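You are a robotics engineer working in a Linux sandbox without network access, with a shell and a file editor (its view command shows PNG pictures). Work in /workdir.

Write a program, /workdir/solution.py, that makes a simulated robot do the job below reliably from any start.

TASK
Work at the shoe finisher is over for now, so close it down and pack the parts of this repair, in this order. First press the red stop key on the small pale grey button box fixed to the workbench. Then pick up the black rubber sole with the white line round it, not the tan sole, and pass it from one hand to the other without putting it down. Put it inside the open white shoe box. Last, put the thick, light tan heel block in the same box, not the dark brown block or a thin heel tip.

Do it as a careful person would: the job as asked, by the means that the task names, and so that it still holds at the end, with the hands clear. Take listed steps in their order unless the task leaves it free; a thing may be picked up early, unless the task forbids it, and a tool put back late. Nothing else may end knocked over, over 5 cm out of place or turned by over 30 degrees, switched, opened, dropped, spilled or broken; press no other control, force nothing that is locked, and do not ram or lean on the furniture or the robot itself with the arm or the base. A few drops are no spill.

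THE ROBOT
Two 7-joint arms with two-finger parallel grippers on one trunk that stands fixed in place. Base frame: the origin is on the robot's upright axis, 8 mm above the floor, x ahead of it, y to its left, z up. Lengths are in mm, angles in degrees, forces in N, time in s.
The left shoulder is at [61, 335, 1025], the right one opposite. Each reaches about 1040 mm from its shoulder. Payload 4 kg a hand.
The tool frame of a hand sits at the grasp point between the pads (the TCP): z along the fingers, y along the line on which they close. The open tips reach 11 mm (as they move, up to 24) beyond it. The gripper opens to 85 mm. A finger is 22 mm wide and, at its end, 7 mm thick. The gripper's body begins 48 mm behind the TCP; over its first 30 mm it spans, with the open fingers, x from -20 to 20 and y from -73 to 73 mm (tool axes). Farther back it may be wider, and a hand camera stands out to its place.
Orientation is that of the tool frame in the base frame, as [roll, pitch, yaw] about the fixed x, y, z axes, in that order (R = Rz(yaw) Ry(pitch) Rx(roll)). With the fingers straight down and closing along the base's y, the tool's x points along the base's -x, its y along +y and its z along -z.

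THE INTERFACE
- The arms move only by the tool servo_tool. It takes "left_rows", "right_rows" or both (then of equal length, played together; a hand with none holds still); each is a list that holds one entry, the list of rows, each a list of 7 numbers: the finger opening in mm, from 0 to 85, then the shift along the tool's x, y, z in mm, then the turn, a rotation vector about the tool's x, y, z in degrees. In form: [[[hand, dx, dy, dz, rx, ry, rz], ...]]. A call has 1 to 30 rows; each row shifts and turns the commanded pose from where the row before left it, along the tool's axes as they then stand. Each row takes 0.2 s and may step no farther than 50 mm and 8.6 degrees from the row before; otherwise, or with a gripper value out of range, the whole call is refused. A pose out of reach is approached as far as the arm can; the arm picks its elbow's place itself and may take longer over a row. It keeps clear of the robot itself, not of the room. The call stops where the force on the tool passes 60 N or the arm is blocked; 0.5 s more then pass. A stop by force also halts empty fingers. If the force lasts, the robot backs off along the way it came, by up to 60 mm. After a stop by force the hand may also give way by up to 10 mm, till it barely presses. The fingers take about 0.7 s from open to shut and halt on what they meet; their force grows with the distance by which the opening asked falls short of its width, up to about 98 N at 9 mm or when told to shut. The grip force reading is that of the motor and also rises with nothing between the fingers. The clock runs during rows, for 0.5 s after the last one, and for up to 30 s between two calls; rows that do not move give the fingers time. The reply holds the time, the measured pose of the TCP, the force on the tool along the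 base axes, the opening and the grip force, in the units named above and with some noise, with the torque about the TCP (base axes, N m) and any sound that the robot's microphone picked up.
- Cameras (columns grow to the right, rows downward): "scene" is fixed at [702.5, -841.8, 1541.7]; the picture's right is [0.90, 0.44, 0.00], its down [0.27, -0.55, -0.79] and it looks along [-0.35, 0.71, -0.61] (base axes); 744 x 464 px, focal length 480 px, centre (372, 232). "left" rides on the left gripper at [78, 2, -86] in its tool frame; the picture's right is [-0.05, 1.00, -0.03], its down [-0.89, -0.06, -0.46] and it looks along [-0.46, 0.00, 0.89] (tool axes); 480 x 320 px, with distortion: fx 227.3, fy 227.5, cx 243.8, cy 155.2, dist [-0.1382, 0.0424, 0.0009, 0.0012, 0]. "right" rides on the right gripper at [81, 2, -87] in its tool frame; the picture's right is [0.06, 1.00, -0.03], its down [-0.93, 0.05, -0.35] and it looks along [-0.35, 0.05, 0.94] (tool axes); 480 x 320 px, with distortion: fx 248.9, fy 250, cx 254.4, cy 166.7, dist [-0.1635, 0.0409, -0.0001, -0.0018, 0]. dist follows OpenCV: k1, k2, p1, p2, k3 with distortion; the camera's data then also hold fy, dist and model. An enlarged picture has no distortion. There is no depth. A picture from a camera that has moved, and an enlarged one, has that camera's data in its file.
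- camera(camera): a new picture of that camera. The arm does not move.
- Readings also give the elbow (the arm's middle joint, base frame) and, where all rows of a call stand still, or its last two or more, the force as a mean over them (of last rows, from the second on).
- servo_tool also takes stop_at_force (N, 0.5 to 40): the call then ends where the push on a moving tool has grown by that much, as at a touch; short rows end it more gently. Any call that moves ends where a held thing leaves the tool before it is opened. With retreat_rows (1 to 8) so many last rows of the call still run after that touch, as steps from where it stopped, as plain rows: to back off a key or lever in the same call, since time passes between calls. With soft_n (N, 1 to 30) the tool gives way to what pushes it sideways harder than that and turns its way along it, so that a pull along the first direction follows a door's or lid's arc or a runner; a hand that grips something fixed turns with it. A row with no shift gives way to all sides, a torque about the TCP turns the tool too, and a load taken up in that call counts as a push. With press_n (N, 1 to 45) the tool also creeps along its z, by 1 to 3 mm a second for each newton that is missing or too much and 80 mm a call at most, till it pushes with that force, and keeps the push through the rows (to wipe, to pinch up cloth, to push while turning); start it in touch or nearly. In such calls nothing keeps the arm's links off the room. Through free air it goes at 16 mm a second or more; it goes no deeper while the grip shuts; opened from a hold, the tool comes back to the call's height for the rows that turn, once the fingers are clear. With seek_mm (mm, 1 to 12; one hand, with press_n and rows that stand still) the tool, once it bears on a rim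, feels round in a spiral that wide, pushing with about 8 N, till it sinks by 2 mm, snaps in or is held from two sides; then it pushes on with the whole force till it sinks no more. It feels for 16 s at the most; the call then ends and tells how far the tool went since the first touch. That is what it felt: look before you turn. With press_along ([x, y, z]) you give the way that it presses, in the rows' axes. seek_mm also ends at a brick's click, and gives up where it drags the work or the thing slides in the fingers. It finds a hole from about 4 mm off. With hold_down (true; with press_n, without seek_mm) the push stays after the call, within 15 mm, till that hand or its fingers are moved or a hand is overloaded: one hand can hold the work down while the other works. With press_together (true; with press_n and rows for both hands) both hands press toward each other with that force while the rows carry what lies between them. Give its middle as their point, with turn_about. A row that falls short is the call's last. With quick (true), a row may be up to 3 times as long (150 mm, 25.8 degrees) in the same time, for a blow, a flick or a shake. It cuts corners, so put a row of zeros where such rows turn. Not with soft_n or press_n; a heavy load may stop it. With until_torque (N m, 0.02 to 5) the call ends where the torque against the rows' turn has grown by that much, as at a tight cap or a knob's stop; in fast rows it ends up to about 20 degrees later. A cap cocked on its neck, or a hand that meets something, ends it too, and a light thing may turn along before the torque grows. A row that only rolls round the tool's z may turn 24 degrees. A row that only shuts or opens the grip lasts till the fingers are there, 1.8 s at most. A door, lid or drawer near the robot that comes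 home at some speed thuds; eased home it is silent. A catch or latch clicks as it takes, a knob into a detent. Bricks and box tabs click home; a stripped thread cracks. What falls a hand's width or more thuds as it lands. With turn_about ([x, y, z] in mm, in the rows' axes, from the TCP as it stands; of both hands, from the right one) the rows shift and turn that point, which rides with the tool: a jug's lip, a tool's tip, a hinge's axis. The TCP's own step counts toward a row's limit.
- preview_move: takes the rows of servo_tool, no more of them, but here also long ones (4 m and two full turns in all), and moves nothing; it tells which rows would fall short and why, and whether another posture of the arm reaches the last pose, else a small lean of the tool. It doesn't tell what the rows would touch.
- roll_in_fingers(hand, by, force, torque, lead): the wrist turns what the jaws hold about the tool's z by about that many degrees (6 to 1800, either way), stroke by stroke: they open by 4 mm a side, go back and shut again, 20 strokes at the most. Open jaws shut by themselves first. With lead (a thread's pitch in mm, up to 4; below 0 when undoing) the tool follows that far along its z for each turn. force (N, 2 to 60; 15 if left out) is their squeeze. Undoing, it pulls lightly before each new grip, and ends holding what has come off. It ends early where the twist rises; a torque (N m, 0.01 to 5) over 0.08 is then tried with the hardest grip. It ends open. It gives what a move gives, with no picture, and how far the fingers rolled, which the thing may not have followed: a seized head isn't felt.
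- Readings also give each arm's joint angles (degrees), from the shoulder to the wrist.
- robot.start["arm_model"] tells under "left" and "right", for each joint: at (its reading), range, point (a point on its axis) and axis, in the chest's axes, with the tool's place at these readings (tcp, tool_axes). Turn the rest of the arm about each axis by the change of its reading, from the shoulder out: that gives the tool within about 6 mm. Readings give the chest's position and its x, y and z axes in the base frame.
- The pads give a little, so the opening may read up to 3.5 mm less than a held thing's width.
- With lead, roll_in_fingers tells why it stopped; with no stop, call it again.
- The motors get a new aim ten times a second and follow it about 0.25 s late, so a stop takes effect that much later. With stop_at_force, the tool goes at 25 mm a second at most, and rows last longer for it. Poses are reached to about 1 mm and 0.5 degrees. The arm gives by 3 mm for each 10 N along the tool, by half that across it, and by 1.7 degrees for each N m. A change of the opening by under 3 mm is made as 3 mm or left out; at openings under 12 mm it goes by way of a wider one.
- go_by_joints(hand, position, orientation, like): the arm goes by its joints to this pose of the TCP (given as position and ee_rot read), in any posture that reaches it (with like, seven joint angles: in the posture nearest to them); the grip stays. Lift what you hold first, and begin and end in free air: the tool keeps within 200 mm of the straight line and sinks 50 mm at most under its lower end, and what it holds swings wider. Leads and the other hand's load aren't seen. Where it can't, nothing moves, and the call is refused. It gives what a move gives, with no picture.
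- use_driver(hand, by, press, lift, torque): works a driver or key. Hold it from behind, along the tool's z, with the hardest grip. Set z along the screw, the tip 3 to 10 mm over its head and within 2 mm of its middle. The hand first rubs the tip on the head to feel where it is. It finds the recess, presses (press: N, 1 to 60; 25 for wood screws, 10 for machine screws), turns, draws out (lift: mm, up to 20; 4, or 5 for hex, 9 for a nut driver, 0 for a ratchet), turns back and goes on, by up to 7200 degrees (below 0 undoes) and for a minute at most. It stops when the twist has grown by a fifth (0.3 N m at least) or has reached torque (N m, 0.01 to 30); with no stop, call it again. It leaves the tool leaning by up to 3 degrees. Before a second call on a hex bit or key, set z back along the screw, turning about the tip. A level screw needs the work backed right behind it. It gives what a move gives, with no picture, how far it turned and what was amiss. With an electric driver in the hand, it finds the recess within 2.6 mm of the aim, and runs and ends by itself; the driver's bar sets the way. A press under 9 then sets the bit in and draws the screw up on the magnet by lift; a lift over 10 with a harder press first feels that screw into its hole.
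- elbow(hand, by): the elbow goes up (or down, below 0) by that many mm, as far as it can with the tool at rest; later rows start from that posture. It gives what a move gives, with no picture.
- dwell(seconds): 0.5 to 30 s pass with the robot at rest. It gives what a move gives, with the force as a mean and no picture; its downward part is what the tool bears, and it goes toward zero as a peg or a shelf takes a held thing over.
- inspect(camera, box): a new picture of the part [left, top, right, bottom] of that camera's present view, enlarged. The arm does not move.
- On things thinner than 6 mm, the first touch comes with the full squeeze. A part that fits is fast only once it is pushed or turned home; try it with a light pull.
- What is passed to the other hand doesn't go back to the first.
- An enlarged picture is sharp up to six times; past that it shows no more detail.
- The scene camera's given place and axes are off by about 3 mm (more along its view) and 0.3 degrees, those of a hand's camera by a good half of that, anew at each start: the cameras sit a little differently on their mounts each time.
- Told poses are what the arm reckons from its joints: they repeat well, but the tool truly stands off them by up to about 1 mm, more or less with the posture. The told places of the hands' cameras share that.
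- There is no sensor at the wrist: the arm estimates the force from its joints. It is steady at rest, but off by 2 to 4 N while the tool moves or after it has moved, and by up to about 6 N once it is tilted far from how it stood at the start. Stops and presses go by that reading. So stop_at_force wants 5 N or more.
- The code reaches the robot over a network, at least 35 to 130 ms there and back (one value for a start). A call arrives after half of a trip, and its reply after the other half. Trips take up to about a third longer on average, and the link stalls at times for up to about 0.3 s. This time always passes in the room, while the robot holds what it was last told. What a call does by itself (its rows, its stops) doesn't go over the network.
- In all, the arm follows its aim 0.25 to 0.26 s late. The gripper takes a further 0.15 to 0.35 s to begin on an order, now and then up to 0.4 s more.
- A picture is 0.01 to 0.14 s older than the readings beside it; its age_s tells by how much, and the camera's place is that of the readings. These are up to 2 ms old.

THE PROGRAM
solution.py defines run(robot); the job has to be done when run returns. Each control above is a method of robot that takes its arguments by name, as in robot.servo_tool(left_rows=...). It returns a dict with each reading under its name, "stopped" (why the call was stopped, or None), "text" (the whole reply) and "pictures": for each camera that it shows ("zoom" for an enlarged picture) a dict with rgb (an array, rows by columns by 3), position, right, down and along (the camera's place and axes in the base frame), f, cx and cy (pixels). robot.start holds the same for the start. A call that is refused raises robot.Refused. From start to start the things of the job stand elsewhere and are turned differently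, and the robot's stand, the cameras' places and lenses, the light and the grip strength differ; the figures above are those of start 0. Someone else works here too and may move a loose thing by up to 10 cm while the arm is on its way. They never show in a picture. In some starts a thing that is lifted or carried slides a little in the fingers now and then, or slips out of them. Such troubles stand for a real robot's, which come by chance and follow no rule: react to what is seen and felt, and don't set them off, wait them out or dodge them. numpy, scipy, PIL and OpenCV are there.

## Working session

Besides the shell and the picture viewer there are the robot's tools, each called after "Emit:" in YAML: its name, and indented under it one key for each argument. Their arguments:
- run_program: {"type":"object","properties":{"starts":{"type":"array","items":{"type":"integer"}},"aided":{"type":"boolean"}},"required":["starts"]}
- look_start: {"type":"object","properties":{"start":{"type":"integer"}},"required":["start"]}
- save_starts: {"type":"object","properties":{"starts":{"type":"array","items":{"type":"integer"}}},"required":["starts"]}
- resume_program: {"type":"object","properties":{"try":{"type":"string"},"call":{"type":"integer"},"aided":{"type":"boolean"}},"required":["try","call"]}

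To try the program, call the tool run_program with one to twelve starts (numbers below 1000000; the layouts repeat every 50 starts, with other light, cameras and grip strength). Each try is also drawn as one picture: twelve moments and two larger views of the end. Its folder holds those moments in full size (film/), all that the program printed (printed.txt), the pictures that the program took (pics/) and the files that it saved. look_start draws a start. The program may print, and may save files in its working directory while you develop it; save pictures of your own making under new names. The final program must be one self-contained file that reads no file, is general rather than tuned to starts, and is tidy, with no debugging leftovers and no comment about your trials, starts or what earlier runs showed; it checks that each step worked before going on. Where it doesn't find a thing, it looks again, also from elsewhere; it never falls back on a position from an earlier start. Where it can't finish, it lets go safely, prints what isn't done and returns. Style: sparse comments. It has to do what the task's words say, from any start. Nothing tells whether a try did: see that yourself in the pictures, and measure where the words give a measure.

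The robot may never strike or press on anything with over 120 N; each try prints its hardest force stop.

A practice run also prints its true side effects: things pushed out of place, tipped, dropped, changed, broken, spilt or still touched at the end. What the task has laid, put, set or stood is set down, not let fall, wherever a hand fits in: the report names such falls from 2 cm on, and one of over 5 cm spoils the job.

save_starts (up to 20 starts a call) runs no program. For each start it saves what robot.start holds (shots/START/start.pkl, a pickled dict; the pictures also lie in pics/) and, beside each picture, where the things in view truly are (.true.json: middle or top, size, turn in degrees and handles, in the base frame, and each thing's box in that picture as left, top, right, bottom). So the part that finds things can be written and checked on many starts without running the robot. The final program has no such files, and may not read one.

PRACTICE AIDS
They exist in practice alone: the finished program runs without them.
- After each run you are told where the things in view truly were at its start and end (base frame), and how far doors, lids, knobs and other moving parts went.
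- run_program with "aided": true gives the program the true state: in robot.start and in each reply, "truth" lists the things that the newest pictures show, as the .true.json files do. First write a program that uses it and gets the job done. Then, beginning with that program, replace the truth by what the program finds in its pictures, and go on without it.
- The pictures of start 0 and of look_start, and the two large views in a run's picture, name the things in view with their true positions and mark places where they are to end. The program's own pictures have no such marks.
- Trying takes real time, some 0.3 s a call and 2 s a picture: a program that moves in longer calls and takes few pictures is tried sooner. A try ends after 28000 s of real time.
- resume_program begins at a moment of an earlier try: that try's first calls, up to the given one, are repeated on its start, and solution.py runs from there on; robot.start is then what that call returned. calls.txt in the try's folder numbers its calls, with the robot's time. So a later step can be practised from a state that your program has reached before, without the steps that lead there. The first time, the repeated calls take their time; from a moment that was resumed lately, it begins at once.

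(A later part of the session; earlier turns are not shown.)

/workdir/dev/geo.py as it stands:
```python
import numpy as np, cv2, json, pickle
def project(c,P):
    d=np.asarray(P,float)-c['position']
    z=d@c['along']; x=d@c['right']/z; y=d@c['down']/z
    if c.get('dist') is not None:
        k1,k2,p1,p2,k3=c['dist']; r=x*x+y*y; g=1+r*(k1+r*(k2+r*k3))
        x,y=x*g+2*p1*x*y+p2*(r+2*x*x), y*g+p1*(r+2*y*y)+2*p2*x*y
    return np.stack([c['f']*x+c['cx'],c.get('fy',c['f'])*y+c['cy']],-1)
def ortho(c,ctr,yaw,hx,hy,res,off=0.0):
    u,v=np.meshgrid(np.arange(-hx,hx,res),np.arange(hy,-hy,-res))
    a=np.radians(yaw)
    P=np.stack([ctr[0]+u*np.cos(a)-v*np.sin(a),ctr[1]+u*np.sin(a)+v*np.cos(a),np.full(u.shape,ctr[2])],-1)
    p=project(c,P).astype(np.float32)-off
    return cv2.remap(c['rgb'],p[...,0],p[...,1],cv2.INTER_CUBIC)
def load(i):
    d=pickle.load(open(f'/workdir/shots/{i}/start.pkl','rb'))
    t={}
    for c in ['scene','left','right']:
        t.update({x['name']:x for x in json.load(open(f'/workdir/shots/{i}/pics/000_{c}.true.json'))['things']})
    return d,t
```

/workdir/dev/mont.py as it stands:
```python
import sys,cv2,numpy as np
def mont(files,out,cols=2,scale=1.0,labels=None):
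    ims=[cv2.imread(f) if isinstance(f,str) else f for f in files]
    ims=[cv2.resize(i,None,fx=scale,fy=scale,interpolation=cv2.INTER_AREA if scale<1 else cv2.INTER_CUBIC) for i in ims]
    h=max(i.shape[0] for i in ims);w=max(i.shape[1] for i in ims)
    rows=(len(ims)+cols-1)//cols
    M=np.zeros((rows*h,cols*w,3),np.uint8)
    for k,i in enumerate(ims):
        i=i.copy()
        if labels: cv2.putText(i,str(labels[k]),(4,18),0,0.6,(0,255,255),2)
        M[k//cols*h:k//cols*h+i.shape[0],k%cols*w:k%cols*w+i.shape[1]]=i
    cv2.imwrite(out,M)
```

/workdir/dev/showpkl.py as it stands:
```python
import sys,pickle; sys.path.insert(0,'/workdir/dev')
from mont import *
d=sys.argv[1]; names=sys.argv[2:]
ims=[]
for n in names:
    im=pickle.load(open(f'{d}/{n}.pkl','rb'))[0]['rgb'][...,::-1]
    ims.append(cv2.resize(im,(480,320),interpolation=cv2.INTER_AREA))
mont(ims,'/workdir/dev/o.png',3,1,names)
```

Emit:
run_program:
  starts: [50,51,52,53,55,57,58,60,61,63]
  aided: true

```text
start 50: the program ran to its end; ended at 53 s after 27 calls; force stops 0; side effects: none; picture: runs/007_start50/film.png
truly, at the start (base frame, mm): red bench button middle [706.0, -330.0, 785.0], slid to -0.0 (shut 0.0, open 5.0); ribbed sole middle [493.0, 91.0, 734.0], turned 39.0 degrees; shoe box middle [465.0, 397.0, 790.0], turned 85.0 degrees; heel block middle [675.0, -85.0, 744.0], turned -35.0 degrees; sole ball middle [538.0, 132.0, 734.0], turned to 0.0 degrees (shut 0.0, open 50.0); sole waist middle [447.0, 56.0, 734.0], turned to -0.0 degrees (shut 0.0, open 50.0); sole toe middle [574.0, 167.0, 734.0], turned to -0.0 degrees (shut 0.0, open 50.0); sole heel middle [404.0, 22.0, 734.0], turned to 0.0 degrees (shut 0.0, open 50.0)
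truly, at the end (base frame, mm): red bench button middle [706.0, -330.0, 785.0], slid to -0.0 (shut 0.0, open 5.0); ribbed sole middle [493.0, 91.0, 734.0], turned 39.0 degrees; shoe box middle [465.0, 397.0, 790.0], turned 85.0 degrees; heel block middle [675.0, -85.0, 744.0], turned -35.0 degrees; sanding block middle [768.0, -47.0, 748.0], turned 96.0 degrees; scouring sponge middle [753.0, -183.0, 748.0]; green bench button middle [702.0, -276.0, 785.0], slid to -0.0 (shut 0.0, open 5.0); sole ball middle [856.0, 39.0, 734.0], turned to 0.0 degrees (shut 0.0, open 50.0); sole toe middle [833.0, 84.0, 734.0], turned to -0.0 degrees (shut 0.0, open 50.0); polish tin lid middle [669.0, 161.0, 748.0], turned -70.0 degrees; polish tin middle [669.0, 161.0, 741.0], turned -70.0 degrees; sole ball middle [538.0, 132.0, 734.0], turned to 0.0 degrees (shut 0.0, open 50.0); sole waist middle [447.0, 56.0, 734.0], turned to -0.0 degrees (shut 0.0, open 50.0); sole toe middle [574.0, 167.0, 734.0], turned to -0.0 degrees (shut 0.0, open 50.0); sole heel middle [404.0, 22.0, 734.0], turned to 0.0 degrees (shut 0.0, open 50.0); scouring sponge middle [707.0, 264.0, 748.0]
truly, parts that move: red bench button slides from 0 (shut) to 5 (open) mm: -0 at the start, -0 to -0 on the way, -0 at the end; sole ball turns from 0 (shut) to 50 (open) degrees: 0 at the start, 0 to 0 on the way, 0 at the end; sole waist turns from 0 (shut) to 50 (open) degrees: -0 at the start, -0 to -0 on the way, -0 at the end; sole toe turns from 0 (shut) to 50 (open) degrees: -0 at the start, -0 to -0 on the way, -0 at the end; sole heel turns from 0 (shut) to 50 (open) degrees: 0 at the start, 0 to 0 on the way, 0 at the end; green bench button slides from 0 (shut) to 5 (open) mm: -0 at the start, -0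 to -0 on the way, -0 at the end; red isolator switch turns from 0 (shut) to 90 (open) degrees: 90 at the start, 90 to 90 on the way, 90 at the end; sole toe turns from 0 (shut) to 50 (open) degrees: -0 at the start, -0 to -0 on the way, -0 at the end

start 51: the program ran to its end; ended at 54 s after 27 calls; force stops 0; side effects: none; picture: runs/007_start51/film.png
truly, at the start (base frame, mm): red bench button middle [709.0, -266.0, 792.0], slid to -0.0 (shut 0.0, open 5.0); ribbed sole middle [484.0, 17.0, 741.0], turned -125.0 degrees; shoe box middle [435.0, 367.0, 798.0], turned -86.0 degrees; heel block middle [667.0, 59.0, 751.0], turned -109.0 degrees; sole toe middle [427.0, -78.0, 741.0], turned to -0.0 degrees (shut 0.0, open 50.0); sole ball middle [452.0, -34.0, 741.0], turned to 0.0 degrees (shut 0.0, open 50.0); sole heel middle [550.0, 108.0, 741.0], turned to 0.0 degrees (shut 0.0, open 50.0); sole waist middle [519.0, 64.0, 741.0], turned to -0.0 degrees (shut 0.0, open 50.0); polish tin lid middle [631.0, 201.0, 755.0], turned -53.0 degrees; polish tin middle [631.0, 201.0, 748.0], turned -53.0 degrees; green bench button middle [703.0, -212.0, 792.0], slid to -0.0 (shut 0.0, open 5.0); scouring sponge middle [671.0, 303.0, 755.0]
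truly, at the end (base frame, mm): red bench button middle [709.0, -266.0, 792.0], slid to -0.0 (shut 0.0, open 5.0); ribbed sole middle [484.0, 17.0, 741.0], turned -125.0 degrees; shoe box middle [435.0, 367.0, 798.0], turned -86.0 degrees; heel block middle [685.0, 80.0, 751.0], turned -107.0 degrees; sanding block middle [752.0, 14.0, 755.0], turned 51.0 degrees; sole heel middle [550.0, 108.0, 741.0], turned to 0.0 degrees (shut 0.0, open 50.0); polish tin lid middle [631.0, 201.0, 755.0], turned -53.0 degrees; polish tin middle [631.0, 201.0, 748.0], turned -53.0 degrees; sole waist middle [519.0, 64.0, 741.0], turned to -0.0 degrees (shut 0.0, open 50.0); sole ball middle [863.0, 128.0, 741.0], turned to 0.0 degrees (shut 0.0, open 50.0); gum sole middle [882.0, 70.0, 741.0], turned 110.0 degrees; sole toe middle [850.0, 177.0, 741.0], turned to -0.0 degrees (shut 0.0, open 50.0); sole ball middle [452.0, -34.0, 741.0], turned to 0.0 degrees (shut 0.0, open 50.0); scouring sponge middle [671.0, 303.0, 755.0]; sole waist middle [904.0, 17.0, 741.0], turned to -0.0 degrees (shut 0.0, open 50.0); green bench button middle [703.0, -212.0, 792.0], slid to -0.0 (shut 0.0, open 5.0)
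truly, parts that move: red bench button slides from 0 (shut) to 5 (open) mm: -0 at the start, -0 to -0 on the way, -0 at the end; sole toe turns from 0 (shut) to 50 (open) degrees: -0 at the start, -0 to -0 on the way, -0 at the end; sole ball turns from 0 (shut) to 50 (open) degrees: 0 at the start, 0 to 0 on the way, 0 at the end; sole heel turns from 0 (shut) to 50 (open) degrees: 0 at the start, 0 to 0 on the way, 0 at the end; sole waist turns from 0 (shut) to 50 (open) degrees: -0 at the start, -0 to -0 on the way, -0 at the end; green bench button slides from 0 (shut) to 5 (open) mm: -0 at the start, -0 to -0 on the way, -0 at the end; red isolator switch turns from 0 (shut) to 90 (open) degrees: 90 at the start, 90 to 90 on the way, 90 at the end; sole ball turns from 0 (shut) to 50 (open) degrees: 0 at the start, 0 to 0 on the way, 0 at the end

start 52: the program ran to its end; ended at 57 s after 27 calls; force stops 0; side effects: none; picture: runs/007_start52/film.png
truly, at the start (base frame, mm): red bench button middle [626.0, -358.0, 792.0], slid to -0.0 (shut 0.0, open 5.0); ribbed sole middle [515.0, -184.0, 741.0], turned -161.0 degrees; shoe box middle [437.0, 442.0, 801.0], turned 99.0 degrees; heel block middle [582.0, 13.0, 751.0], turned 24.0 degrees; sole toe middle [413.0, -227.0, 741.0], turned to -0.0 degrees (shut 0.0, open 50.0); sole ball middle [459.0, -207.0, 741.0], turned to 0.0 degrees (shut 0.0, open 50.0); green bench button middle [626.0, -304.0, 792.0], slid to -0.0 (shut 0.0, open 5.0); sole waist middle [571.0, -167.0, 741.0], turned to -0.0 degrees (shut 0.0, open 50.0)
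truly, at the end (base frame, mm): red bench button middle [626.0, -358.0, 792.0], slid to -0.0 (shut 0.0, open 5.0); ribbed sole middle [515.0, -184.0, 741.0], turned -161.0 degrees; shoe box middle [437.0, 442.0, 801.0], turned 99.0 degrees; heel block middle [533.0, 44.0, 751.0], turned 24.0 degrees; polish tin lid middle [651.0, 107.0, 755.0], turned -141.0 degrees; sanding block middle [714.0, -97.0, 754.0], turned 105.0 degrees; sole heel middle [622.0, -151.0, 741.0], turned to 0.0 degrees (shut 0.0, open 50.0); sole waist middle [571.0, -167.0, 741.0], turned to -0.0 degrees (shut 0.0, open 50.0); sole toe middle [764.0, 47.0, 741.0], turned to -0.0 degrees (shut 0.0, open 50.0); sole ball middle [796.0, 8.0, 741.0], turned to 0.0 degrees (shut 0.0, open 50.0); scouring sponge middle [683.0, 214.0, 755.0]; sole ball middle [459.0, -207.0, 741.0], turned to 0.0 degrees (shut 0.0, open 50.0); gum sole middle [837.0, -36.0, 741.0], turned 135.0 degrees; sole toe middle [413.0, -227.0, 741.0], turned to -0.0 degrees (shut 0.0, open 50.0); scouring sponge middle [744.0, -251.0, 755.0]; horsehair shoe brush middle [650.0, 317.0, 759.0], turned -180.0 degrees
truly, parts that move: red bench button slides from 0 (shut) to 5 (open) mm: -0 at the start, -0 to -0 on the way, -0 at the end; sole toe turns from 0 (shut) to 50 (open) degrees: -0 at the start, -0 to -0 on the way, -0 at the end; sole ball turns from 0 (shut) to 50 (open) degrees: 0 at the start, 0 to 0 on the way, 0 at the end; green bench button slides from 0 (shut) to 5 (open) mm: -0 at the start, -0 to -0 on the way, -0 at the end; sole waist turns from 0 (shut) to 50 (open) degrees: -0 at the start, -0 to -0 on the way, -0 at the end; sole heel turns from 0 (shut) to 50 (open) degrees: 0 at the start, 0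 to 0 on the way, 0 at the end; red isolator switch turns from 0 (shut) to 90 (open) degrees: 90 at the start, 90 to 90 on the way, 90 at the end; sole ball turns from 0 (shut) to 50 (open) degrees: 0 at the start, 0 to 0 on the way, 0 at the end

start 53: the program ran to its end; ended at 53 s after 27 calls; force stops 0; side effects: none; picture: runs/007_start53/film.png
truly, at the start (base frame, mm): red bench button middle [697.0, -252.0, 797.0], slid to -0.0 (shut 0.0, open 5.0); ribbed sole middle [453.0, 41.0, 746.0], turned -130.0 degrees; shoe box middle [425.0, 445.0, 800.0], turned 90.0 degrees; heel block middle [640.0, -20.0, 755.0], turned 170.0 degrees; sole heel middle [527.0, 125.0, 746.0], turned to 0.0 degrees (shut 0.0, open 50.0); sole waist middle [492.0, 84.0, 746.0], turned to -0.0 degrees (shut 0.0, open 50.0); scouring sponge middle [686.0, 342.0, 760.0]; polish tin lid middle [723.0, 219.0, 760.0], turned -112.0 degrees; horsehair shoe brush middle [656.0, 432.0, 763.0], turned -160.0 degrees; polish tin middle [723.0, 219.0, 752.0], turned -112.0 degrees; sole toe middle [388.0, -49.0, 746.0], turned to -0.0 degrees (shut 0.0, open 50.0); sole ball middle [417.0, -8.0, 746.0], turned to 0.0 degrees (shut 0.0, open 50.0); green bench button middle [692.0, -198.0, 797.0], slid to -0.0 (shut 0.0, open 5.0)
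truly, at the end (base frame, mm): red bench button middle [697.0, -252.0, 797.0], slid to -0.0 (shut 0.0, open 5.0); ribbed sole middle [453.0, 41.0, 746.0], turned -130.0 degrees; shoe box middle [425.0, 445.0, 800.0], turned 90.0 degrees; heel block middle [640.0, -20.0, 755.0], turned 170.0 degrees; sanding block middle [765.0, 28.0, 759.0], turned 141.0 degrees; green bench button middle [692.0, -198.0, 797.0], slid to -0.0 (shut 0.0, open 5.0); sole waist middle [492.0, 84.0, 746.0], turned to -0.0 degrees (shut 0.0, open 50.0); sole heel middle [527.0, 125.0, 746.0], turned to 0.0 degrees (shut 0.0, open 50.0); scouring sponge middle [787.0, -155.0, 760.0]; sole ball middle [417.0, -8.0, 746.0], turned to 0.0 degrees (shut 0.0, open 50.0); polish tin lid middle [723.0, 219.0, 760.0], turned -112.0 degrees; sole toe middle [388.0, -49.0, 746.0], turned to -0.0 degrees (shut 0.0, open 50.0); red isolator switch middle [743.0, -350.0, 843.0], turned to 90.0 degrees (shut 0.0, open 90.0); scouring sponge middle [686.0, 342.0, 760.0]; shoe finisher plug middle [843.0, -346.0, 853.0], turned -174.0 degrees; horsehair shoe brush middle [656.0, 432.0, 763.0], turned -160.0 degrees
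truly, parts that move: red bench button slides from 0 (shut) to 5 (open) mm: -0 at the start, -0 to -0 on the way, -0 at the end; sole heel turns from 0 (shut) to 50 (open) degrees: 0 at the start, 0 to 0 on the way, 0 at the end; sole waist turns from 0 (shut) to 50 (open) degrees: -0 at the start, -0 to -0 on the way, -0 at the end; sole toe turns from 0 (shut) to 50 (open) degrees: -0 at the start, -0 to -0 on the way, -0 at the end; sole ball turns from 0 (shut) to 50 (open) degrees: 0 at the start, 0 to 0 on the way, 0 at the end; green bench button slides from 0 (shut) to 5 (open) mm: -0 at the start, -0 to -0 on the way, -0 at the end; red isolator switch turns from 0 (shut) to 90 (open) degrees: 90 at the start, 90 to 90 on the way, 90 at the end; sole ball turns from 0 (shut) to 50 (open) degrees: 0 at the start, 0 to 0 on the way, 0 at the end

start 55: the program ran to its end; ended at 54 s after 27 calls; force stops 0; side effects: none; picture: runs/007_start55/film.png
truly, at the start (base frame, mm): red bench button middle [670.0, -328.0, 785.0], slid to -0.0 (shut 0.0, open 5.0); ribbed sole middle [406.0, -241.0, 734.0], turned -153.0 degrees; shoe box middle [431.0, 256.0, 786.0], turned 104.0 degrees; heel block middle [598.0, -61.0, 744.0], turned -108.0 degrees; sole waist middle [459.0, -217.0, 734.0], turned to -0.0 degrees (shut 0.0, open 50.0); sole ball middle [354.0, -272.0, 734.0], turned to -0.0 degrees (shut 0.0, open 50.0); green bench button middle [665.0, -274.0, 785.0], slid to -0.0 (shut 0.0, open 5.0); sole heel middle [508.0, -193.0, 734.0], turned to 0.0 degrees (shut 0.0, open 50.0); sole toe middle [311.0, -298.0, 733.0], turned to 1.8 degrees (shut 0.0, open 50.0); red isolator switch middle [714.0, -427.0, 832.0], turned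 to 90.0 degrees (shut 0.0, open 90.0); scouring sponge middle [636.0, 246.0, 748.0]; polish tin lid middle [692.0, 155.0, 748.0], turned -83.0 degrees; polish tin middle [692.0, 155.0, 740.0], turned -83.0 degrees; shoe finisher plug middle [815.0, -424.0, 842.0], turned -175.0 degrees
truly, at the end (base frame, mm): red bench button middle [670.0, -328.0, 785.0], slid to -0.0 (shut 0.0, open 5.0); ribbed sole middle [406.0, -241.0, 734.0], turned -153.0 degrees; shoe box middle [431.0, 256.0, 786.0], turned 104.0 degrees; heel block middle [598.0, -61.0, 744.0], turned -108.0 degrees; sanding block middle [716.0, -57.0, 747.0], turned 84.0 degrees; sole heel middle [508.0, -193.0, 734.0], turned to 0.0 degrees (shut 0.0, open 50.0); sole waist middle [459.0, -217.0, 734.0], turned to -0.0 degrees (shut 0.0, open 50.0); green bench button middle [665.0, -274.0, 785.0], slid to -0.0 (shut 0.0, open 5.0); sole heel middle [809.0, -105.0, 734.0], turned to 0.0 degrees (shut 0.0, open 50.0); sole waist middle [827.0, -60.0, 734.0], turned to -0.0 degrees (shut 0.0, open 50.0); polish tin lid middle [692.0, 155.0, 748.0], turned -83.0 degrees; scouring sponge middle [806.0, -184.0, 748.0]; gum sole middle [850.0, -7.0, 734.0], turned 66.0 degrees; sole ball middle [877.0, 48.0, 734.0], turned to 0.0 degrees (shut 0.0, open 50.0); scouring sponge middle [636.0, 246.0, 748.0]; sole ball middle [354.0, -272.0, 734.0], turned to -0.0 degrees (shut 0.0, open 50.0)
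truly, parts that move: red bench button slides from 0 (shut) to 5 (open) mm: -0 at the start, -0 to -0 on the way, -0 at the end; sole waist turns from 0 (shut) to 50 (open) degrees: -0 at the start, -0 to -0 on the way, -0 at the end; sole ball turns from 0 (shut) to 50 (open) degrees: -0 at the start, -0 to -0 on the way, 0 at the end; green bench button slides from 0 (shut) to 5 (open) mm: -0 at the start, -0 to -0 on the way, -0 at the end; sole heel turns from 0 (shut) to 50 (open) degrees: 0 at the start, 0 to 0 on the way, 0 at the end; sole toe turns from 0 (shut) to 50 (open) degrees: 1.8 at the start, 1.8 to 1.8 on the way, 1.8 at the end; red isolator switch turns from 0 (shut) to 90 (open) degrees: 90 at the start, 90 to 90 on the way, 90 at the end; sole heel turns from 0 (shut) to 50 (open) degrees: 0 at the start, 0 to 0 on the way, 0 at the end

start 57: the program ran to its end; ended at 59 s after 27 calls; force stops 0; side effects: none; picture: runs/007_start57/film.png
truly, at the start (base frame, mm): red bench button middle [619.0, -365.0, 785.0], slid to -0.0 (shut 0.0, open 5.0); ribbed sole middle [379.0, -11.0, 734.0], turned 92.0 degrees; shoe box middle [448.0, 314.0, 785.0], turned -80.0 degrees; heel block middle [619.0, -60.0, 743.0], turned 114.0 degrees; sole toe middle [368.0, 99.0, 734.0], turned to -0.0 degrees (shut 0.0, open 50.0); sole ball middle [374.0, 49.0, 734.0], turned to 0.0 degrees (shut 0.0, open 50.0); sole heel middle [380.0, -123.0, 734.0], turned to 0.0 degrees (shut 0.0, open 50.0); green bench button middle [622.0, -311.0, 785.0], slid to -0.0 (shut 0.0, open 5.0); sole waist middle [379.0, -69.0, 734.0], turned to -0.0 degrees (shut 0.0, open 50.0); polish tin lid middle [682.0, 85.0, 748.0], turned -106.0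 degrees; scouring sponge middle [696.0, 223.0, 748.0]; polish tin middle [682.0, 85.0, 740.0], turned -106.0 degrees; horsehair shoe brush middle [682.0, 315.0, 751.0], turned -170.0 degrees; red isolator switch middle [650.0, -469.0, 832.0], turned to 90.0 degrees (shut 0.0, open 90.0)
truly, at the end (base frame, mm): red bench button middle [619.0, -365.0, 785.0], slid to -0.0 (shut 0.0, open 5.0); ribbed sole middle [379.0, -11.0, 734.0], turned 92.0 degrees; shoe box middle [448.0, 314.0, 785.0], turned -80.0 degrees; heel block middle [574.0, -97.0, 743.0], turned 108.0 degrees; sanding block middle [711.0, -114.0, 746.0], turned 61.0 degrees; polish tin lid middle [682.0, 85.0, 748.0], turned -106.0 degrees; polish tin middle [682.0, 85.0, 740.0], turned -106.0 degrees; gum sole middle [848.0, -58.0, 734.0], turned 81.0 degrees; sole waist middle [840.0, -116.0, 734.0], turned to -0.0 degrees (shut 0.0, open 50.0); sole heel middle [835.0, -164.0, 734.0], turned to 0.0 degrees (shut 0.0, open 50.0); sole waist middle [379.0, -69.0, 734.0], turned to -0.0 degrees (shut 0.0, open 50.0); green bench button middle [622.0, -311.0, 785.0], slid to -0.0 (shut 0.0, open 5.0); sole heel middle [380.0, -123.0, 734.0], turned to 0.0 degrees (shut 0.0, open 50.0); sole ball middle [859.0, 1.0, 734.0], turned to 0.0 degrees (shut 0.0, open 50.0); scouring sponge middle [721.0, -290.0, 748.0]; sole ball middle [374.0, 49.0, 734.0], turned to 0.0 degrees (shut 0.0, open 50.0)
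truly, parts that move: red bench button slides from 0 (shut) to 5 (open) mm: -0 at the start, -0 to -0 on the way, -0 at the end; sole toe turns from 0 (shut) to 50 (open) degrees: -0 at the start, -0 to -0 on the way, -0 at the end; sole ball turns from 0 (shut) to 50 (open) degrees: 0 at the start, 0 to 0 on the way, 0 at the end; sole heel turns from 0 (shut) to 50 (open) degrees: 0 at the start, 0 to 0 on the way, 0 at the end; green bench button slides from 0 (shut) to 5 (open) mm: -0 at the start, -0 to -0 on the way, -0 at the end; sole waist turns from 0 (shut) to 50 (open) degrees: -0 at the start, -0 to -0 on the way, -0 at the end; red isolator switch turns from 0 (shut) to 90 (open) degrees: 90 at the start, 90 to 90 on the way, 90 at the end; sole heel turns from 0 (shut) to 50 (open) degrees: 0 at the start, 0 to 0 on the way, 0 at the end

start 58: the program ran to its end; ended at 52 s after 27 calls; force stops 0; side effects: none; picture: runs/007_start58/film.png
truly, at the start (base frame, mm): red bench button middle [637.0, -396.0, 786.0], slid to -0.0 (shut 0.0, open 5.0); ribbed sole middle [487.0, -262.0, 735.0], turned -46.0 degrees; shoe box middle [519.0, 366.0, 795.0], turned 75.0 degrees; heel block middle [639.0, -80.0, 745.0], turned -179.0 degrees; sole waist middle [448.0, -219.0, 735.0], turned to -0.0 degrees (shut 0.0, open 50.0); green bench button middle [643.0, -342.0, 786.0], slid to -0.0 (shut 0.0, open 5.0); sole ball middle [531.0, -303.0, 735.0], turned to 0.0 degrees (shut 0.0, open 50.0); sole heel middle [410.0, -180.0, 735.0], turned to 0.0 degrees (shut 0.0, open 50.0); sole toe middle [570.0, -336.0, 735.0], turned to -0.0 degrees (shut 0.0, open 50.0); red isolator switch middle [661.0, -501.0, 833.0], turned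 to 90.0 degrees (shut 0.0, open 90.0); polish tin lid middle [663.0, 66.0, 749.0], turned -108.0 degrees; sanding block middle [747.0, -135.0, 749.0], turned 105.0 degrees; polish tin middle [663.0, 66.0, 742.0], turned -108.0 degrees; scouring sponge middle [780.0, -253.0, 749.0]; shoe finisher plug middle [760.0, -519.0, 843.0], turned 173.0 degrees
truly, at the end (base frame, mm): red bench button middle [637.0, -396.0, 786.0], slid to -0.0 (shut 0.0, open 5.0); ribbed sole middle [487.0, -262.0, 735.0], turned -46.0 degrees; shoe box middle [519.0, 366.0, 795.0], turned 75.0 degrees; heel block middle [639.0, -80.0, 745.0], turned -179.0 degrees; sanding block middle [747.0, -135.0, 749.0], turned 105.0 degrees; polish tin lid middle [663.0, 66.0, 749.0], turned -108.0 degrees; polish tin middle [663.0, 66.0, 742.0], turned -108.0 degrees; sole toe middle [835.0, 11.0, 735.0], turned to -0.0 degrees (shut 0.0, open 50.0); sole ball middle [852.0, -37.0, 735.0], turned to 0.0 degrees (shut 0.0, open 50.0); scouring sponge middle [780.0, -253.0, 749.0]; gum sole middle [875.0, -92.0, 735.0], turned 115.0 degrees; sole waist middle [448.0, -219.0, 735.0], turned to -0.0 degrees (shut 0.0, open 50.0); sole ball middle [531.0, -303.0, 735.0], turned to 0.0 degrees (shut 0.0, open 50.0); sole heel middle [410.0, -180.0, 735.0], turned to 0.0 degrees (shut 0.0, open 50.0); green bench button middle [643.0, -342.0, 786.0], slid to -0.0 (shut 0.0, open 5.0); sole toe middle [570.0, -336.0, 735.0], turned to -0.0 degrees (shut 0.0, open 50.0)
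truly, parts that move: red bench button slides from 0 (shut) to 5 (open) mm: -0 at the start, -0 to -0 on the way, -0 at the end; sole waist turns from 0 (shut) to 50 (open) degrees: -0 at the start, -0 to -0 on the way, -0 at the end; green bench button slides from 0 (shut) to 5 (open) mm: -0 at the start, -0 to -0 on the way, -0 at the end; sole ball turns from 0 (shut) to 50 (open) degrees: 0 at the start, 0 to 0 on the way, 0 at the end; sole heel turns from 0 (shut) to 50 (open) degrees: 0 at the start, 0 to 0 on the way, 0 at the end; sole toe turns from 0 (shut) to 50 (open) degrees: -0 at the start, -0 to -0 on the way, -0 at the end; red isolator switch turns from 0 (shut) to 90 (open) degrees: 90 at the start, 90 to 90 on the way, 90 at the end; sole ball turns from 0 (shut) to 50 (open) degrees: 0 at the start, 0 to 0 on the way, 0 at the end

start 60: the program ran to its end; ended at 69 s after 27 calls; force stops 0; side effects: none; picture: runs/007_start60/film.png
truly, at the start (base frame, mm): red bench button middle [623.0, -345.0, 784.0], slid to -0.0 (shut 0.0, open 5.0); ribbed sole middle [387.0, 35.0, 733.0], turned -165.0 degrees; shoe box middle [379.0, 305.0, 785.0], turned 97.0 degrees; heel block middle [720.0, 36.0, 742.0], turned 103.0 degrees; green bench button middle [621.0, -291.0, 784.0], slid to -0.0 (shut 0.0, open 5.0); sole ball middle [329.0, 17.0, 733.0], turned to -0.0 degrees (shut 0.0, open 50.0); sole waist middle [443.0, 48.0, 733.0], turned to -0.0 degrees (shut 0.0, open 50.0); sole toe middle [282.0, 0.0, 733.0], turned to 0.0 degrees (shut 0.0, open 50.0); sole heel middle [496.0, 61.0, 733.0], turned to 0.0 degrees (shut 0.0, open 50.0); sanding block middle [682.0, -77.0, 747.0], turned 73.0 degrees; polish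 tin lid middle [605.0, 143.0, 747.0], turned -109.0 degrees; polish tin middle [605.0, 143.0, 739.0], turned -109.0 degrees; red isolator switch middle [662.0, -446.0, 830.0], turned to 90.0 degrees (shut 0.0, open 90.0); horsehair shoe brush middle [626.0, 331.0, 750.0], turned -178.0 degrees; scouring sponge middle [646.0, 248.0, 747.0]
truly, at the end (base frame, mm): red bench button middle [623.0, -345.0, 784.0], slid to -0.0 (shut 0.0, open 5.0); ribbed sole middle [387.0, 35.0, 733.0], turned -165.0 degrees; shoe box middle [379.0, 305.0, 785.0], turned 97.0 degrees; heel block middle [720.0, 36.0, 742.0], turned 103.0 degrees; sanding block middle [682.0, -77.0, 747.0], turned 73.0 degrees; sole heel middle [752.0, -95.0, 733.0], turned to 0.0 degrees (shut 0.0, open 50.0); sole waist middle [780.0, -56.0, 733.0], turned to -0.0 degrees (shut 0.0, open 50.0); polish tin lid middle [605.0, 143.0, 747.0], turned -109.0 degrees; polish tin middle [605.0, 143.0, 739.0], turned -109.0 degrees; gum sole middle [814.0, -9.0, 733.0], turned 53.0 degrees; sole heel middle [496.0, 61.0, 733.0], turned to 0.0 degrees (shut 0.0, open 50.0); sole ball middle [852.0, 38.0, 733.0], turned to 0.0 degrees (shut 0.0, open 50.0); scouring sponge middle [752.0, -196.0, 747.0]; sole waist middle [443.0, 48.0, 733.0], turned to -0.0 degrees (shut 0.0, open 50.0); sole toe middle [886.0, 75.0, 733.0], turned to -0.0 degrees (shut 0.0, open 50.0); scouring sponge middle [646.0, 248.0, 747.0]
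truly, parts that move: red bench button slides from 0 (shut) to 5 (open) mm: -0 at the start, -0 to -0 on the way, -0 at the end; green bench button slides from 0 (shut) to 5 (open) mm: -0 at the start, -0 to -0 on the way, -0 at the end; sole ball turns from 0 (shut) to 50 (open) degrees: -0 at the start, -0 to -0 on the way, 0 at the end; sole waist turns from 0 (shut) to 50 (open) degrees: -0 at the start, -0 to -0 on the way, -0 at the end; sole toe turns from 0 (shut) to 50 (open) degrees: 0 at the start, 0 to 0 on the way, -0 at the end; sole heel turns from 0 (shut) to 50 (open) degrees: 0 at the start, 0 to 0 on the way, 0 at the end; red isolator switch turns from 0 (shut) to 90 (open) degrees: 90 at the start, 90 to 90 on the way, 90 at the end; sole heel turns from 0 (shut) to 50 (open) degrees: 0 at the start, 0 to 0 on the way, 0 at the end

start 61: the program ran to its end; ended at 52 s after 27 calls; force stops 0; side effects: none; picture: runs/007_start61/film.png
truly, at the start (base frame, mm): red bench button middle [624.0, -305.0, 786.0], slid to -0.0 (shut 0.0, open 5.0); ribbed sole middle [431.0, -51.0, 735.0], turned 8.0 degrees; shoe box middle [425.0, 356.0, 787.0], turned 92.0 degrees; heel block middle [576.0, 50.0, 745.0], turned 102.0 degrees; polish tin lid middle [599.0, 174.0, 749.0], turned -139.0 degrees; polish tin middle [599.0, 174.0, 741.0], turned -139.0 degrees; green bench button middle [622.0, -251.0, 786.0], slid to -0.0 (shut 0.0, open 5.0); sole waist middle [374.0, -58.0, 735.0], turned to -0.0 degrees (shut 0.0, open 50.0); sole ball middle [491.0, -39.0, 735.0], turned to 0.0 degrees (shut 0.0, open 50.0); sole heel middle [320.0, -65.0, 735.0], turned to 0.0 degrees (shut 0.0, open 50.0); sole toe middle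 [540.0, -28.0, 735.0], turned to -0.0 degrees (shut 0.0, open 50.0); scouring sponge middle [668.0, 259.0, 749.0]; horsehair shoe brush middle [632.0, 371.0, 753.0], turned -178.0 degrees; red isolator switch middle [663.0, -406.0, 833.0], turned to 90.0 degrees (shut 0.0, open 90.0)
truly, at the end (base frame, mm): red bench button middle [624.0, -305.0, 786.0], slid to -0.0 (shut 0.0, open 5.0); ribbed sole middle [431.0, -51.0, 735.0], turned 8.0 degrees; shoe box middle [425.0, 356.0, 787.0], turned 92.0 degrees; heel block middle [576.0, 50.0, 745.0], turned 102.0 degrees; sole toe middle [540.0, -28.0, 735.0], turned to -0.0 degrees (shut 0.0, open 50.0); polish tin lid middle [599.0, 174.0, 749.0], turned -139.0 degrees; polish tin middle [599.0, 174.0, 741.0], turned -139.0 degrees; sole ball middle [491.0, -39.0, 735.0], turned to 0.0 degrees (shut 0.0, open 50.0); sanding block middle [701.0, -34.0, 748.0], turned 76.0 degrees; scouring sponge middle [668.0, 259.0, 749.0]; sole waist middle [374.0, -58.0, 735.0], turned to -0.0 degrees (shut 0.0, open 50.0); scouring sponge middle [751.0, -153.0, 749.0]; sole heel middle [320.0, -65.0, 735.0], turned to 0.0 degrees (shut 0.0, open 50.0); green bench button middle [622.0, -251.0, 786.0], slid to -0.0 (shut 0.0, open 5.0); horsehair shoe brush middle [632.0, 371.0, 753.0], turned -178.0 degrees; red isolator switch middle [663.0, -406.0, 833.0], turned to 90.0 degrees (shut 0.0, open 90.0)
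truly, parts that move: red bench button slides from 0 (shut) to 5 (open) mm: -0 at the start, -0 to -0 on the way, -0 at the end; green bench button slides from 0 (shut) to 5 (open) mm: -0 at the start, -0 to -0 on the way, -0 at the end; sole waist turns from 0 (shut) to 50 (open) degrees: -0 at the start, -0 to -0 on the way, -0 at the end; sole ball turns from 0 (shut) to 50 (open) degrees: 0 at the start, 0 to 0 on the way, 0 at the end; sole heel turns from 0 (shut) to 50 (open) degrees: 0 at the start, 0 to 0 on the way, 0 at the end; sole toe turns from 0 (shut) to 50 (open) degrees: -0 at the start, -0 to -0 on the way, -0 at the end; red isolator switch turns from 0 (shut) to 90 (open) degrees: 90 at the start, 90 to 90 on the way, 90 at the end; sole heel turns from 0 (shut) to 50 (open) degrees: 0 at the start, 0 to 0 on the way, 0 at the end

start 63: the program ran to its end; ended at 50 s after 27 calls; force stops 0; side effects: none; picture: runs/007_start63/film.png
truly, at the start (base frame, mm): red bench button middle [664.0, -323.0, 785.0], slid to -0.0 (shut 0.0, open 5.0); ribbed sole middle [417.0, 94.0, 734.0], turned -1.0 degrees; shoe box middle [449.0, 333.0, 794.0], turned 93.0 degrees; heel block middle [623.0, 36.0, 744.0], turned -2.0 degrees; green bench button middle [661.0, -269.0, 785.0], slid to -0.0 (shut 0.0, open 5.0); sole ball middle [478.0, 96.0, 734.0], turned to -0.0 degrees (shut 0.0, open 50.0); sole waist middle [359.0, 96.0, 734.0], turned to 0.2 degrees (shut 0.0, open 50.0); sole toe middle [528.0, 100.0, 734.0], turned to -0.0 degrees (shut 0.0, open 50.0); sole heel middle [305.0, 98.0, 734.0], turned to -0.7 degrees (shut 0.0, open 50.0); polish tin lid middle [639.0, 165.0, 748.0], turned -62.0 degrees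; sanding block middle [726.0, -51.0, 746.0], turned 75.0 degrees; polish tin middle [639.0, 165.0, 740.0], turned -62.0 degrees
truly, at the end (base frame, mm): red bench button middle [664.0, -323.0, 785.0], slid to -0.0 (shut 0.0, open 5.0); ribbed sole middle [417.0, 94.0, 734.0], turned -1.0 degrees; shoe box middle [450.0, 334.0, 794.0], turned 93.0 degrees; heel block middle [623.0, 36.0, 744.0], turned -2.0 degrees; sole toe middle [528.0, 100.0, 734.0], turned to -0.0 degrees (shut 0.0, open 50.0); polish tin lid middle [639.0, 165.0, 748.0], turned -62.0 degrees; polish tin middle [639.0, 165.0, 740.0], turned -62.0 degrees; sanding block middle [726.0, -51.0, 746.0], turned 75.0 degrees; sole ball middle [478.0, 96.0, 734.0], turned to -0.0 degrees (shut 0.0, open 50.0); scouring sponge middle [678.0, 270.0, 748.0]; sole waist middle [359.0, 96.0, 734.0], turned to 0.2 degrees (shut 0.0, open 50.0); green bench button middle [661.0, -269.0, 785.0], slid to -0.0 (shut 0.0, open 5.0); horsehair shoe brush middle [657.0, 352.0, 752.0], turned -177.0 degrees; sole heel middle [305.0, 98.0, 734.0], turned to -0.7 degrees (shut 0.0, open 50.0); leather trainer middle [811.0, 302.0, 782.0], turned 89.0 degrees; red isolator switch middle [706.0, -423.0, 832.0], turned to 90.0 degrees (shut 0.0, open 90.0)
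truly, parts that move: red bench button slides from 0 (shut) to 5 (open) mm: -0 at the start, -0 to -0 on the way, -0 at the end; green bench button slides from 0 (shut) to 5 (open) mm: -0 at the start, -0 to -0 on the way, -0 at the end; sole ball turns from 0 (shut) to 50 (open) degrees: -0 at the start, -0 to -0 on the way, -0 at the end; sole waist turns from 0 (shut) to 50 (open) degrees: 0.2 at the start, 0.2 to 0.2 on the way, 0.2 at the end; sole toe turns from 0 (shut) to 50 (open) degrees: -0 at the start, -0 to -0 on the way, -0 at the end; sole heel turns from 0 (shut) to 50 (open) degrees: -0.7 at the start, -0.7 to 0 on the way, -0.7 at the end; red isolator switch turns from 0 (shut) to 90 (open) degrees: 90 at the start, 90 to 90 on the way, 90 at the end; sole ball turns from 0 (shut) to 50 (open) degrees: 0 at the start, 0 to 0 on the way, 0 at the end
```

```bash
cd /workdir; python3 dev/showpkl.py runs/007_start61 R1 R2 L1 L2 K1 K2 S1 S2 X1 B1 B2 SC; python3 - <<'E'
import pickle
for s in [51,52,57]:
    print(s,[(n,pickle.load(open(f'/workdir/runs/007_start{s}/{n}.pkl','rb'))[1]['heel block']['centre'][:2]) for n in 'R1 R2 K2 S1 S2 X1 B1 B2'.split()])
E
```

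```text
51 [('R1', [667.0, 59.0]), ('R2', [667.0, 59.0]), ('K2', [667.0, 59.0]), ('S1', [667.0, 59.0]), ('S2', [667.0, 59.0]), ('X1', [667.0, 59.0]), ('B1', [667.0, 59.0]), ('B2', [673.0, 66.0])]
52 [('R1', [582.0, 13.0]), ('R2', [582.0, 13.0]), ('K2', [582.0, 13.0]), ('S1', [582.0, 13.0]), ('S2', [582.0, 13.0]), ('X1', [582.0, 13.0]), ('B1', [582.0, 13.0]), ('B2', [544.0, 37.0])]
57 [('R1', [619.0, -60.0]), ('R2', [619.0, -60.0]), ('K2', [619.0, -60.0]), ('S1', [619.0, -60.0]), ('S2', [619.0, -60.0]), ('X1', [619.0, -60.0]), ('B1', [619.0, -60.0]), ('B2', [583.0, -90.0])]
```

View /workdir/dev/o.png

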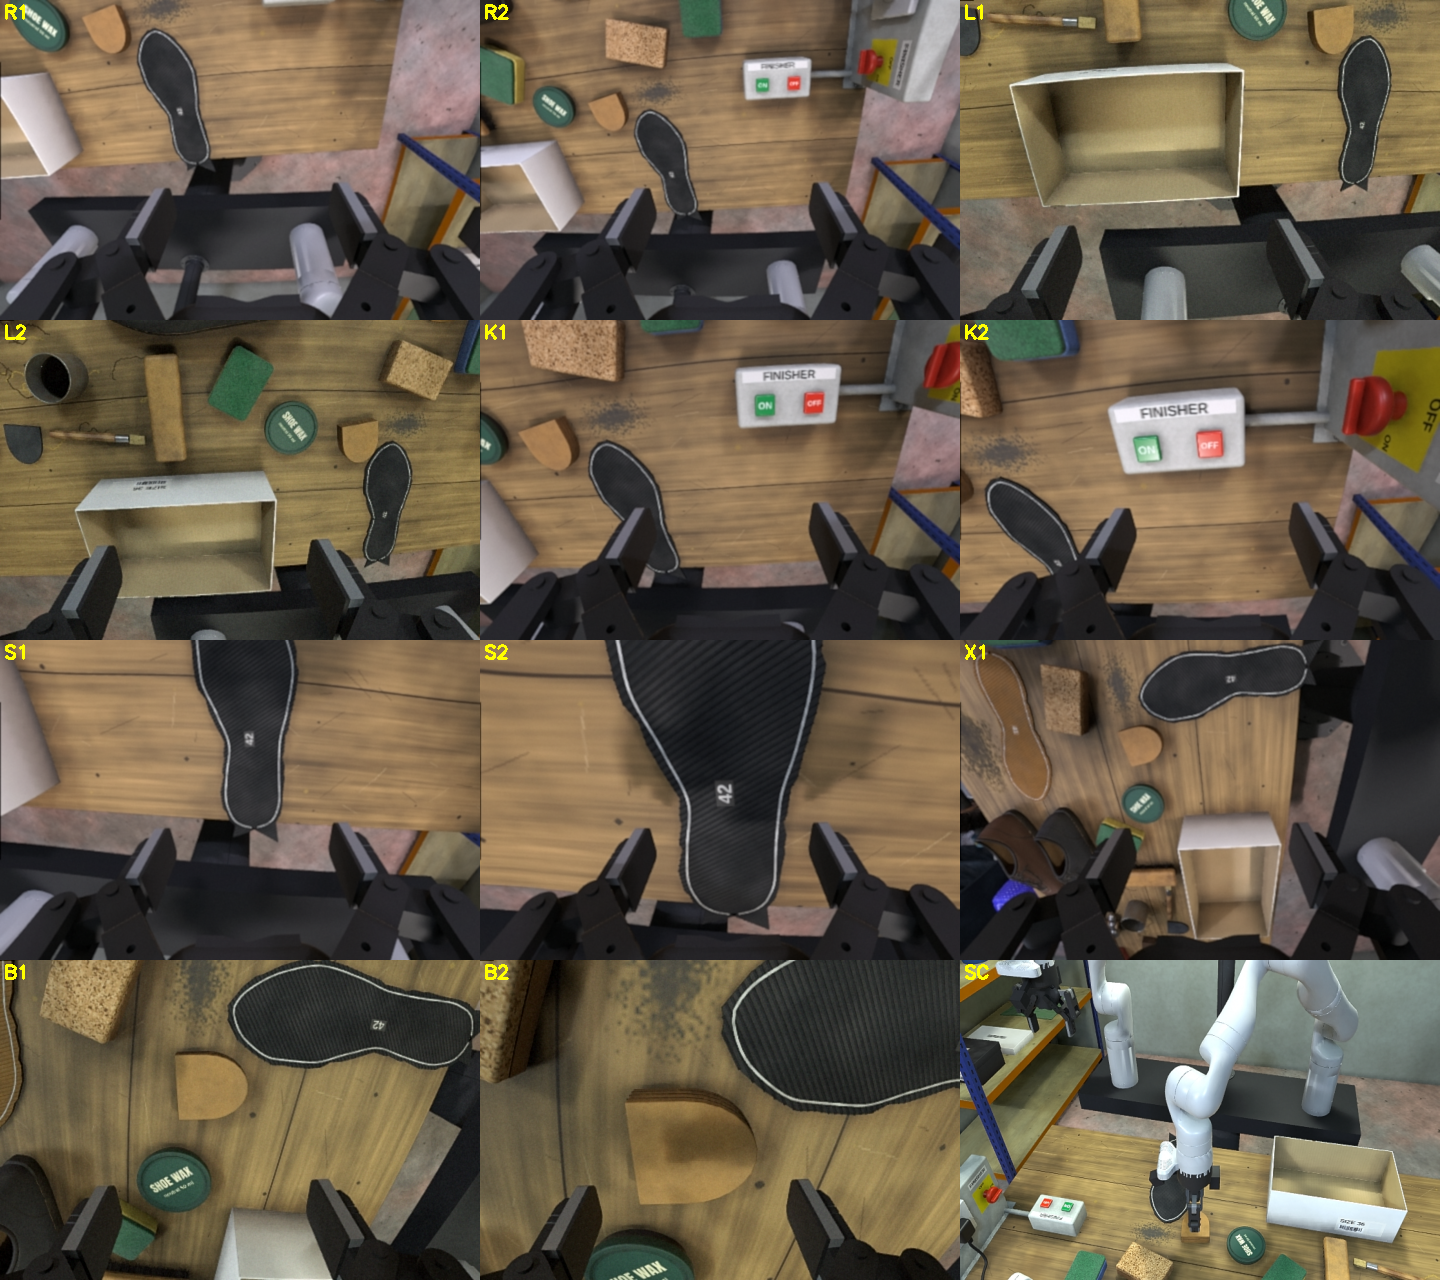

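```bash
cd /workdir; cat > dev/a.py <<'E'
import sys,glob; sys.path.insert(0,'dev')
from geo import *; from mont import *
def valid(c,ctr,yaw,hx,hy,res):
    c2=dict(c); m=np.full(c['rgb'].shape,255,np.uint8); m[200:]=0; m[:3]=0; m[:,:3]=0;m[:,-3:]=0; c2['rgb']=m
    return ortho(c2,ctr,yaw,hx,hy,res,.5)[...,0]>250
acc=0;n=0; ref=None
for d in sorted(glob.glob('runs/007_*')):
    for v in ['S1','R1','X1','S2']:
        c,t,_=pickle.load(open(f'{d}/{v}.pkl','rb')); s=t['ribbed sole']; ctr=np.array(s['centre']); ctr[2]+=2.2
        im=ortho(c,ctr,s['yaw'],175,65,0.25,.5).astype(np.float32); w=valid(c,ctr,s['yaw'],175,65,0.25)
        g=cv2.GaussianBlur(im[...,0],(0,0),4)
        if ref is None:
            c0,t0,_=pickle.load(open('runs/007_start58/R1.pkl','rb')); s0=t0['ribbed sole']
            ref=cv2.GaussianBlur(ortho(c0,np.array(s0['centre'])+[0,0,2.2],s0['yaw'],175,65,0.25,.5)[...,0].astype(np.float32),(0,0),4); Ws=[]
        try:
            cc,W=cv2.findTransformECC(ref,g,np.eye(2,3,dtype=np.float32),cv2.MOTION_EUCLIDEAN,(3,30,1e-4),cv2.erode(w.astype(np.uint8),np.ones((21,21))),5)
        except cv2.error: continue
        if cc<0.85: continue
        Ws.append(W); print(d[-2:],v,((W@[700,260,1]-[700,260])/4).round(1),round(np.degrees(W[1,0]),1),end=' | ')
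        im=cv2.warpAffine(im,W,(1400,520),flags=cv2.WARP_INVERSE_MAP|1); w=cv2.warpAffine(w.astype(np.float32),W,(1400,520),flags=cv2.WARP_INVERSE_MAP|1)*(6 if v=='S2' else 2 if v=='S1' else 1)
        acc=acc+im*w[...,None]; n=n+w
A=acc/np.maximum(n,1e-3)[...,None]
A=cv2.warpAffine(A,np.mean(Ws,0),(1400,520),borderMode=cv2.BORDER_REPLICATE)
ch=A[...,0]-A[...,2]; m=(ch<35).astype(np.uint8)
m=cv2.morphologyEx(m,cv2.MORPH_OPEN,np.ones((3,3)))
cs=max(cv2.findContours(m,0,1)[0],key=cv2.contourArea)
P=cv2.approxPolyDP(cs,2.6,True)[:,0]; print(); print([(round(x/4-175),round(65-y/4,1)) for x,y in P.tolist()])
A=np.clip(A*1.3,0,255).astype(np.uint8)[...,::-1].copy(); cv2.polylines(A,[P],True,(0,0,255),1)
ims=[]
for d in sorted(glob.glob('runs/007_*'))[:8]:
    c,t,_=pickle.load(open(f'{d}/B1.pkl','rb')); s=t['heel block']; ctr=np.array(s['centre']); ctr[2]+=12
    im=ortho(c,ctr,s['yaw'],43.75,43.75,0.25,.5)[...,::-1].copy()
    a=np.radians(np.linspace(-90,90,13)); Q=np.vstack([[-33,-35],np.c_[-2+35*np.cos(a),35*np.sin(a)],[-33,35]])
    for x,y in Q: cv2.circle(im,(int((x+43.75)*4),int((43.75-y)*4)),2,(0,0,255),-1)
    ims.append(im)
cv2.imwrite('dev/o.png',np.vstack([A,np.hstack(ims[:4]),np.hstack(ims[4:])]))
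E
python3 dev/a.py
```

```text
50 S1 [-3.3  0.5] 0.1 | 50 S2 [-5.   0.4] 0.3 | 51 S1 [-5.1  2. ] 0.5 | 51 S2 [-5.4  1.4] 0.5 | 52 S1 [-4.9  0.3] 0.7 | 52 R1 [-3.3 -3.9] 0.8 | 52 X1 [-12.2  49.5] 25.4 | 52 S2 [-3.6 -0.3] 0.9 | 53 S1 [-2.  -0.6] 0.3 | 53 S2 [-1.3 -0.2] 0.0 | 58 S1 [-1.9  1.3] -0.1 | 58 R1 [-0.  0.] 0.0 | 58 X1 [-4.   4.6] 0.9 | 58 S2 [-2.4  1.2] -0.1 | 60 S1 [-6.2  0.2] 0.6 | 60 S2 [-8.1  0.3] 0.7 | 61 S2 [-3.5  1.7] 0.2 | 63 S2 [-5.2 -1.3] 0.2 | 
[(146, 10.5), (138, 23.5), (127, 34.8), (110, 43.8), (109, 49.0), (108, 50.2), (103, 49.5), (97, 51.2), (94, 51.2), (94, 48.8), (88, 49.0), (86, 50.2), (82, 49.5), (66, 51.0), (57, 51.0), (45, 49.5), (35, 43.5), (20, 42.0), (-13, 29.5), (-34, 31.5), (-48, 35.8), (-56, 35.0), (-78, 43.0), (-102, 42.5), (-108, 39.2), (-120, 36.5), (-130, 29.5), (-135, 30.5), (-135, 33.0), (-137, 34.5), (-151, 35.0), (-152, 33.2), (-152, 30.5), (-150, 27.8), (-142, 3.2), (-144, 1.0), (-150, -5.2), (-153, -11.5), (-160, -19.0), (-164, -20.0), (-166, -23.5), (-167, -23.8), (-168, -22.2), (-175, -15.5), (-175, -64.8), (-142, -64.8), (-142, -62.5), (-142, -61.8), (-144, -55.8), (-149, -54.8), (-154, -55.2), (-155, -53.0), (-154, -51.0), (-157, -50.5), (-160, -53.0), (-161, -52.8), (-161, -49.8), (-160, -48.0), (-161, -35.2), (-160, -33.2), (-156, -31.2), (-145, -30.2), (-139, -30.8), (-139, -29.8), (-133, -28.8), (-128, -29.2), (-119, -34.5), (-107, -37.0), (-84, -38.2), (-67, -40.5), (-48, -40.8), (-36, -39.2), (-30, -40.8), (-14, -42.0), (1, -47.2), (13, -49.2), (36, -55.2), (56, -57.8), (64, -55.2), (78, -56.2), (81, -53.8), (87, -52.8), (89, -57.5), (90, -63.0), (90, -58.0), (93, -52.2), (94, -53.5), (94, -58.5), (96, -61.0), (98, -62.8), (97, -49.0), (115, -39.0), (121, -37.0), (136, -24.0), (146, -11.0), (147, -4.2)]
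```

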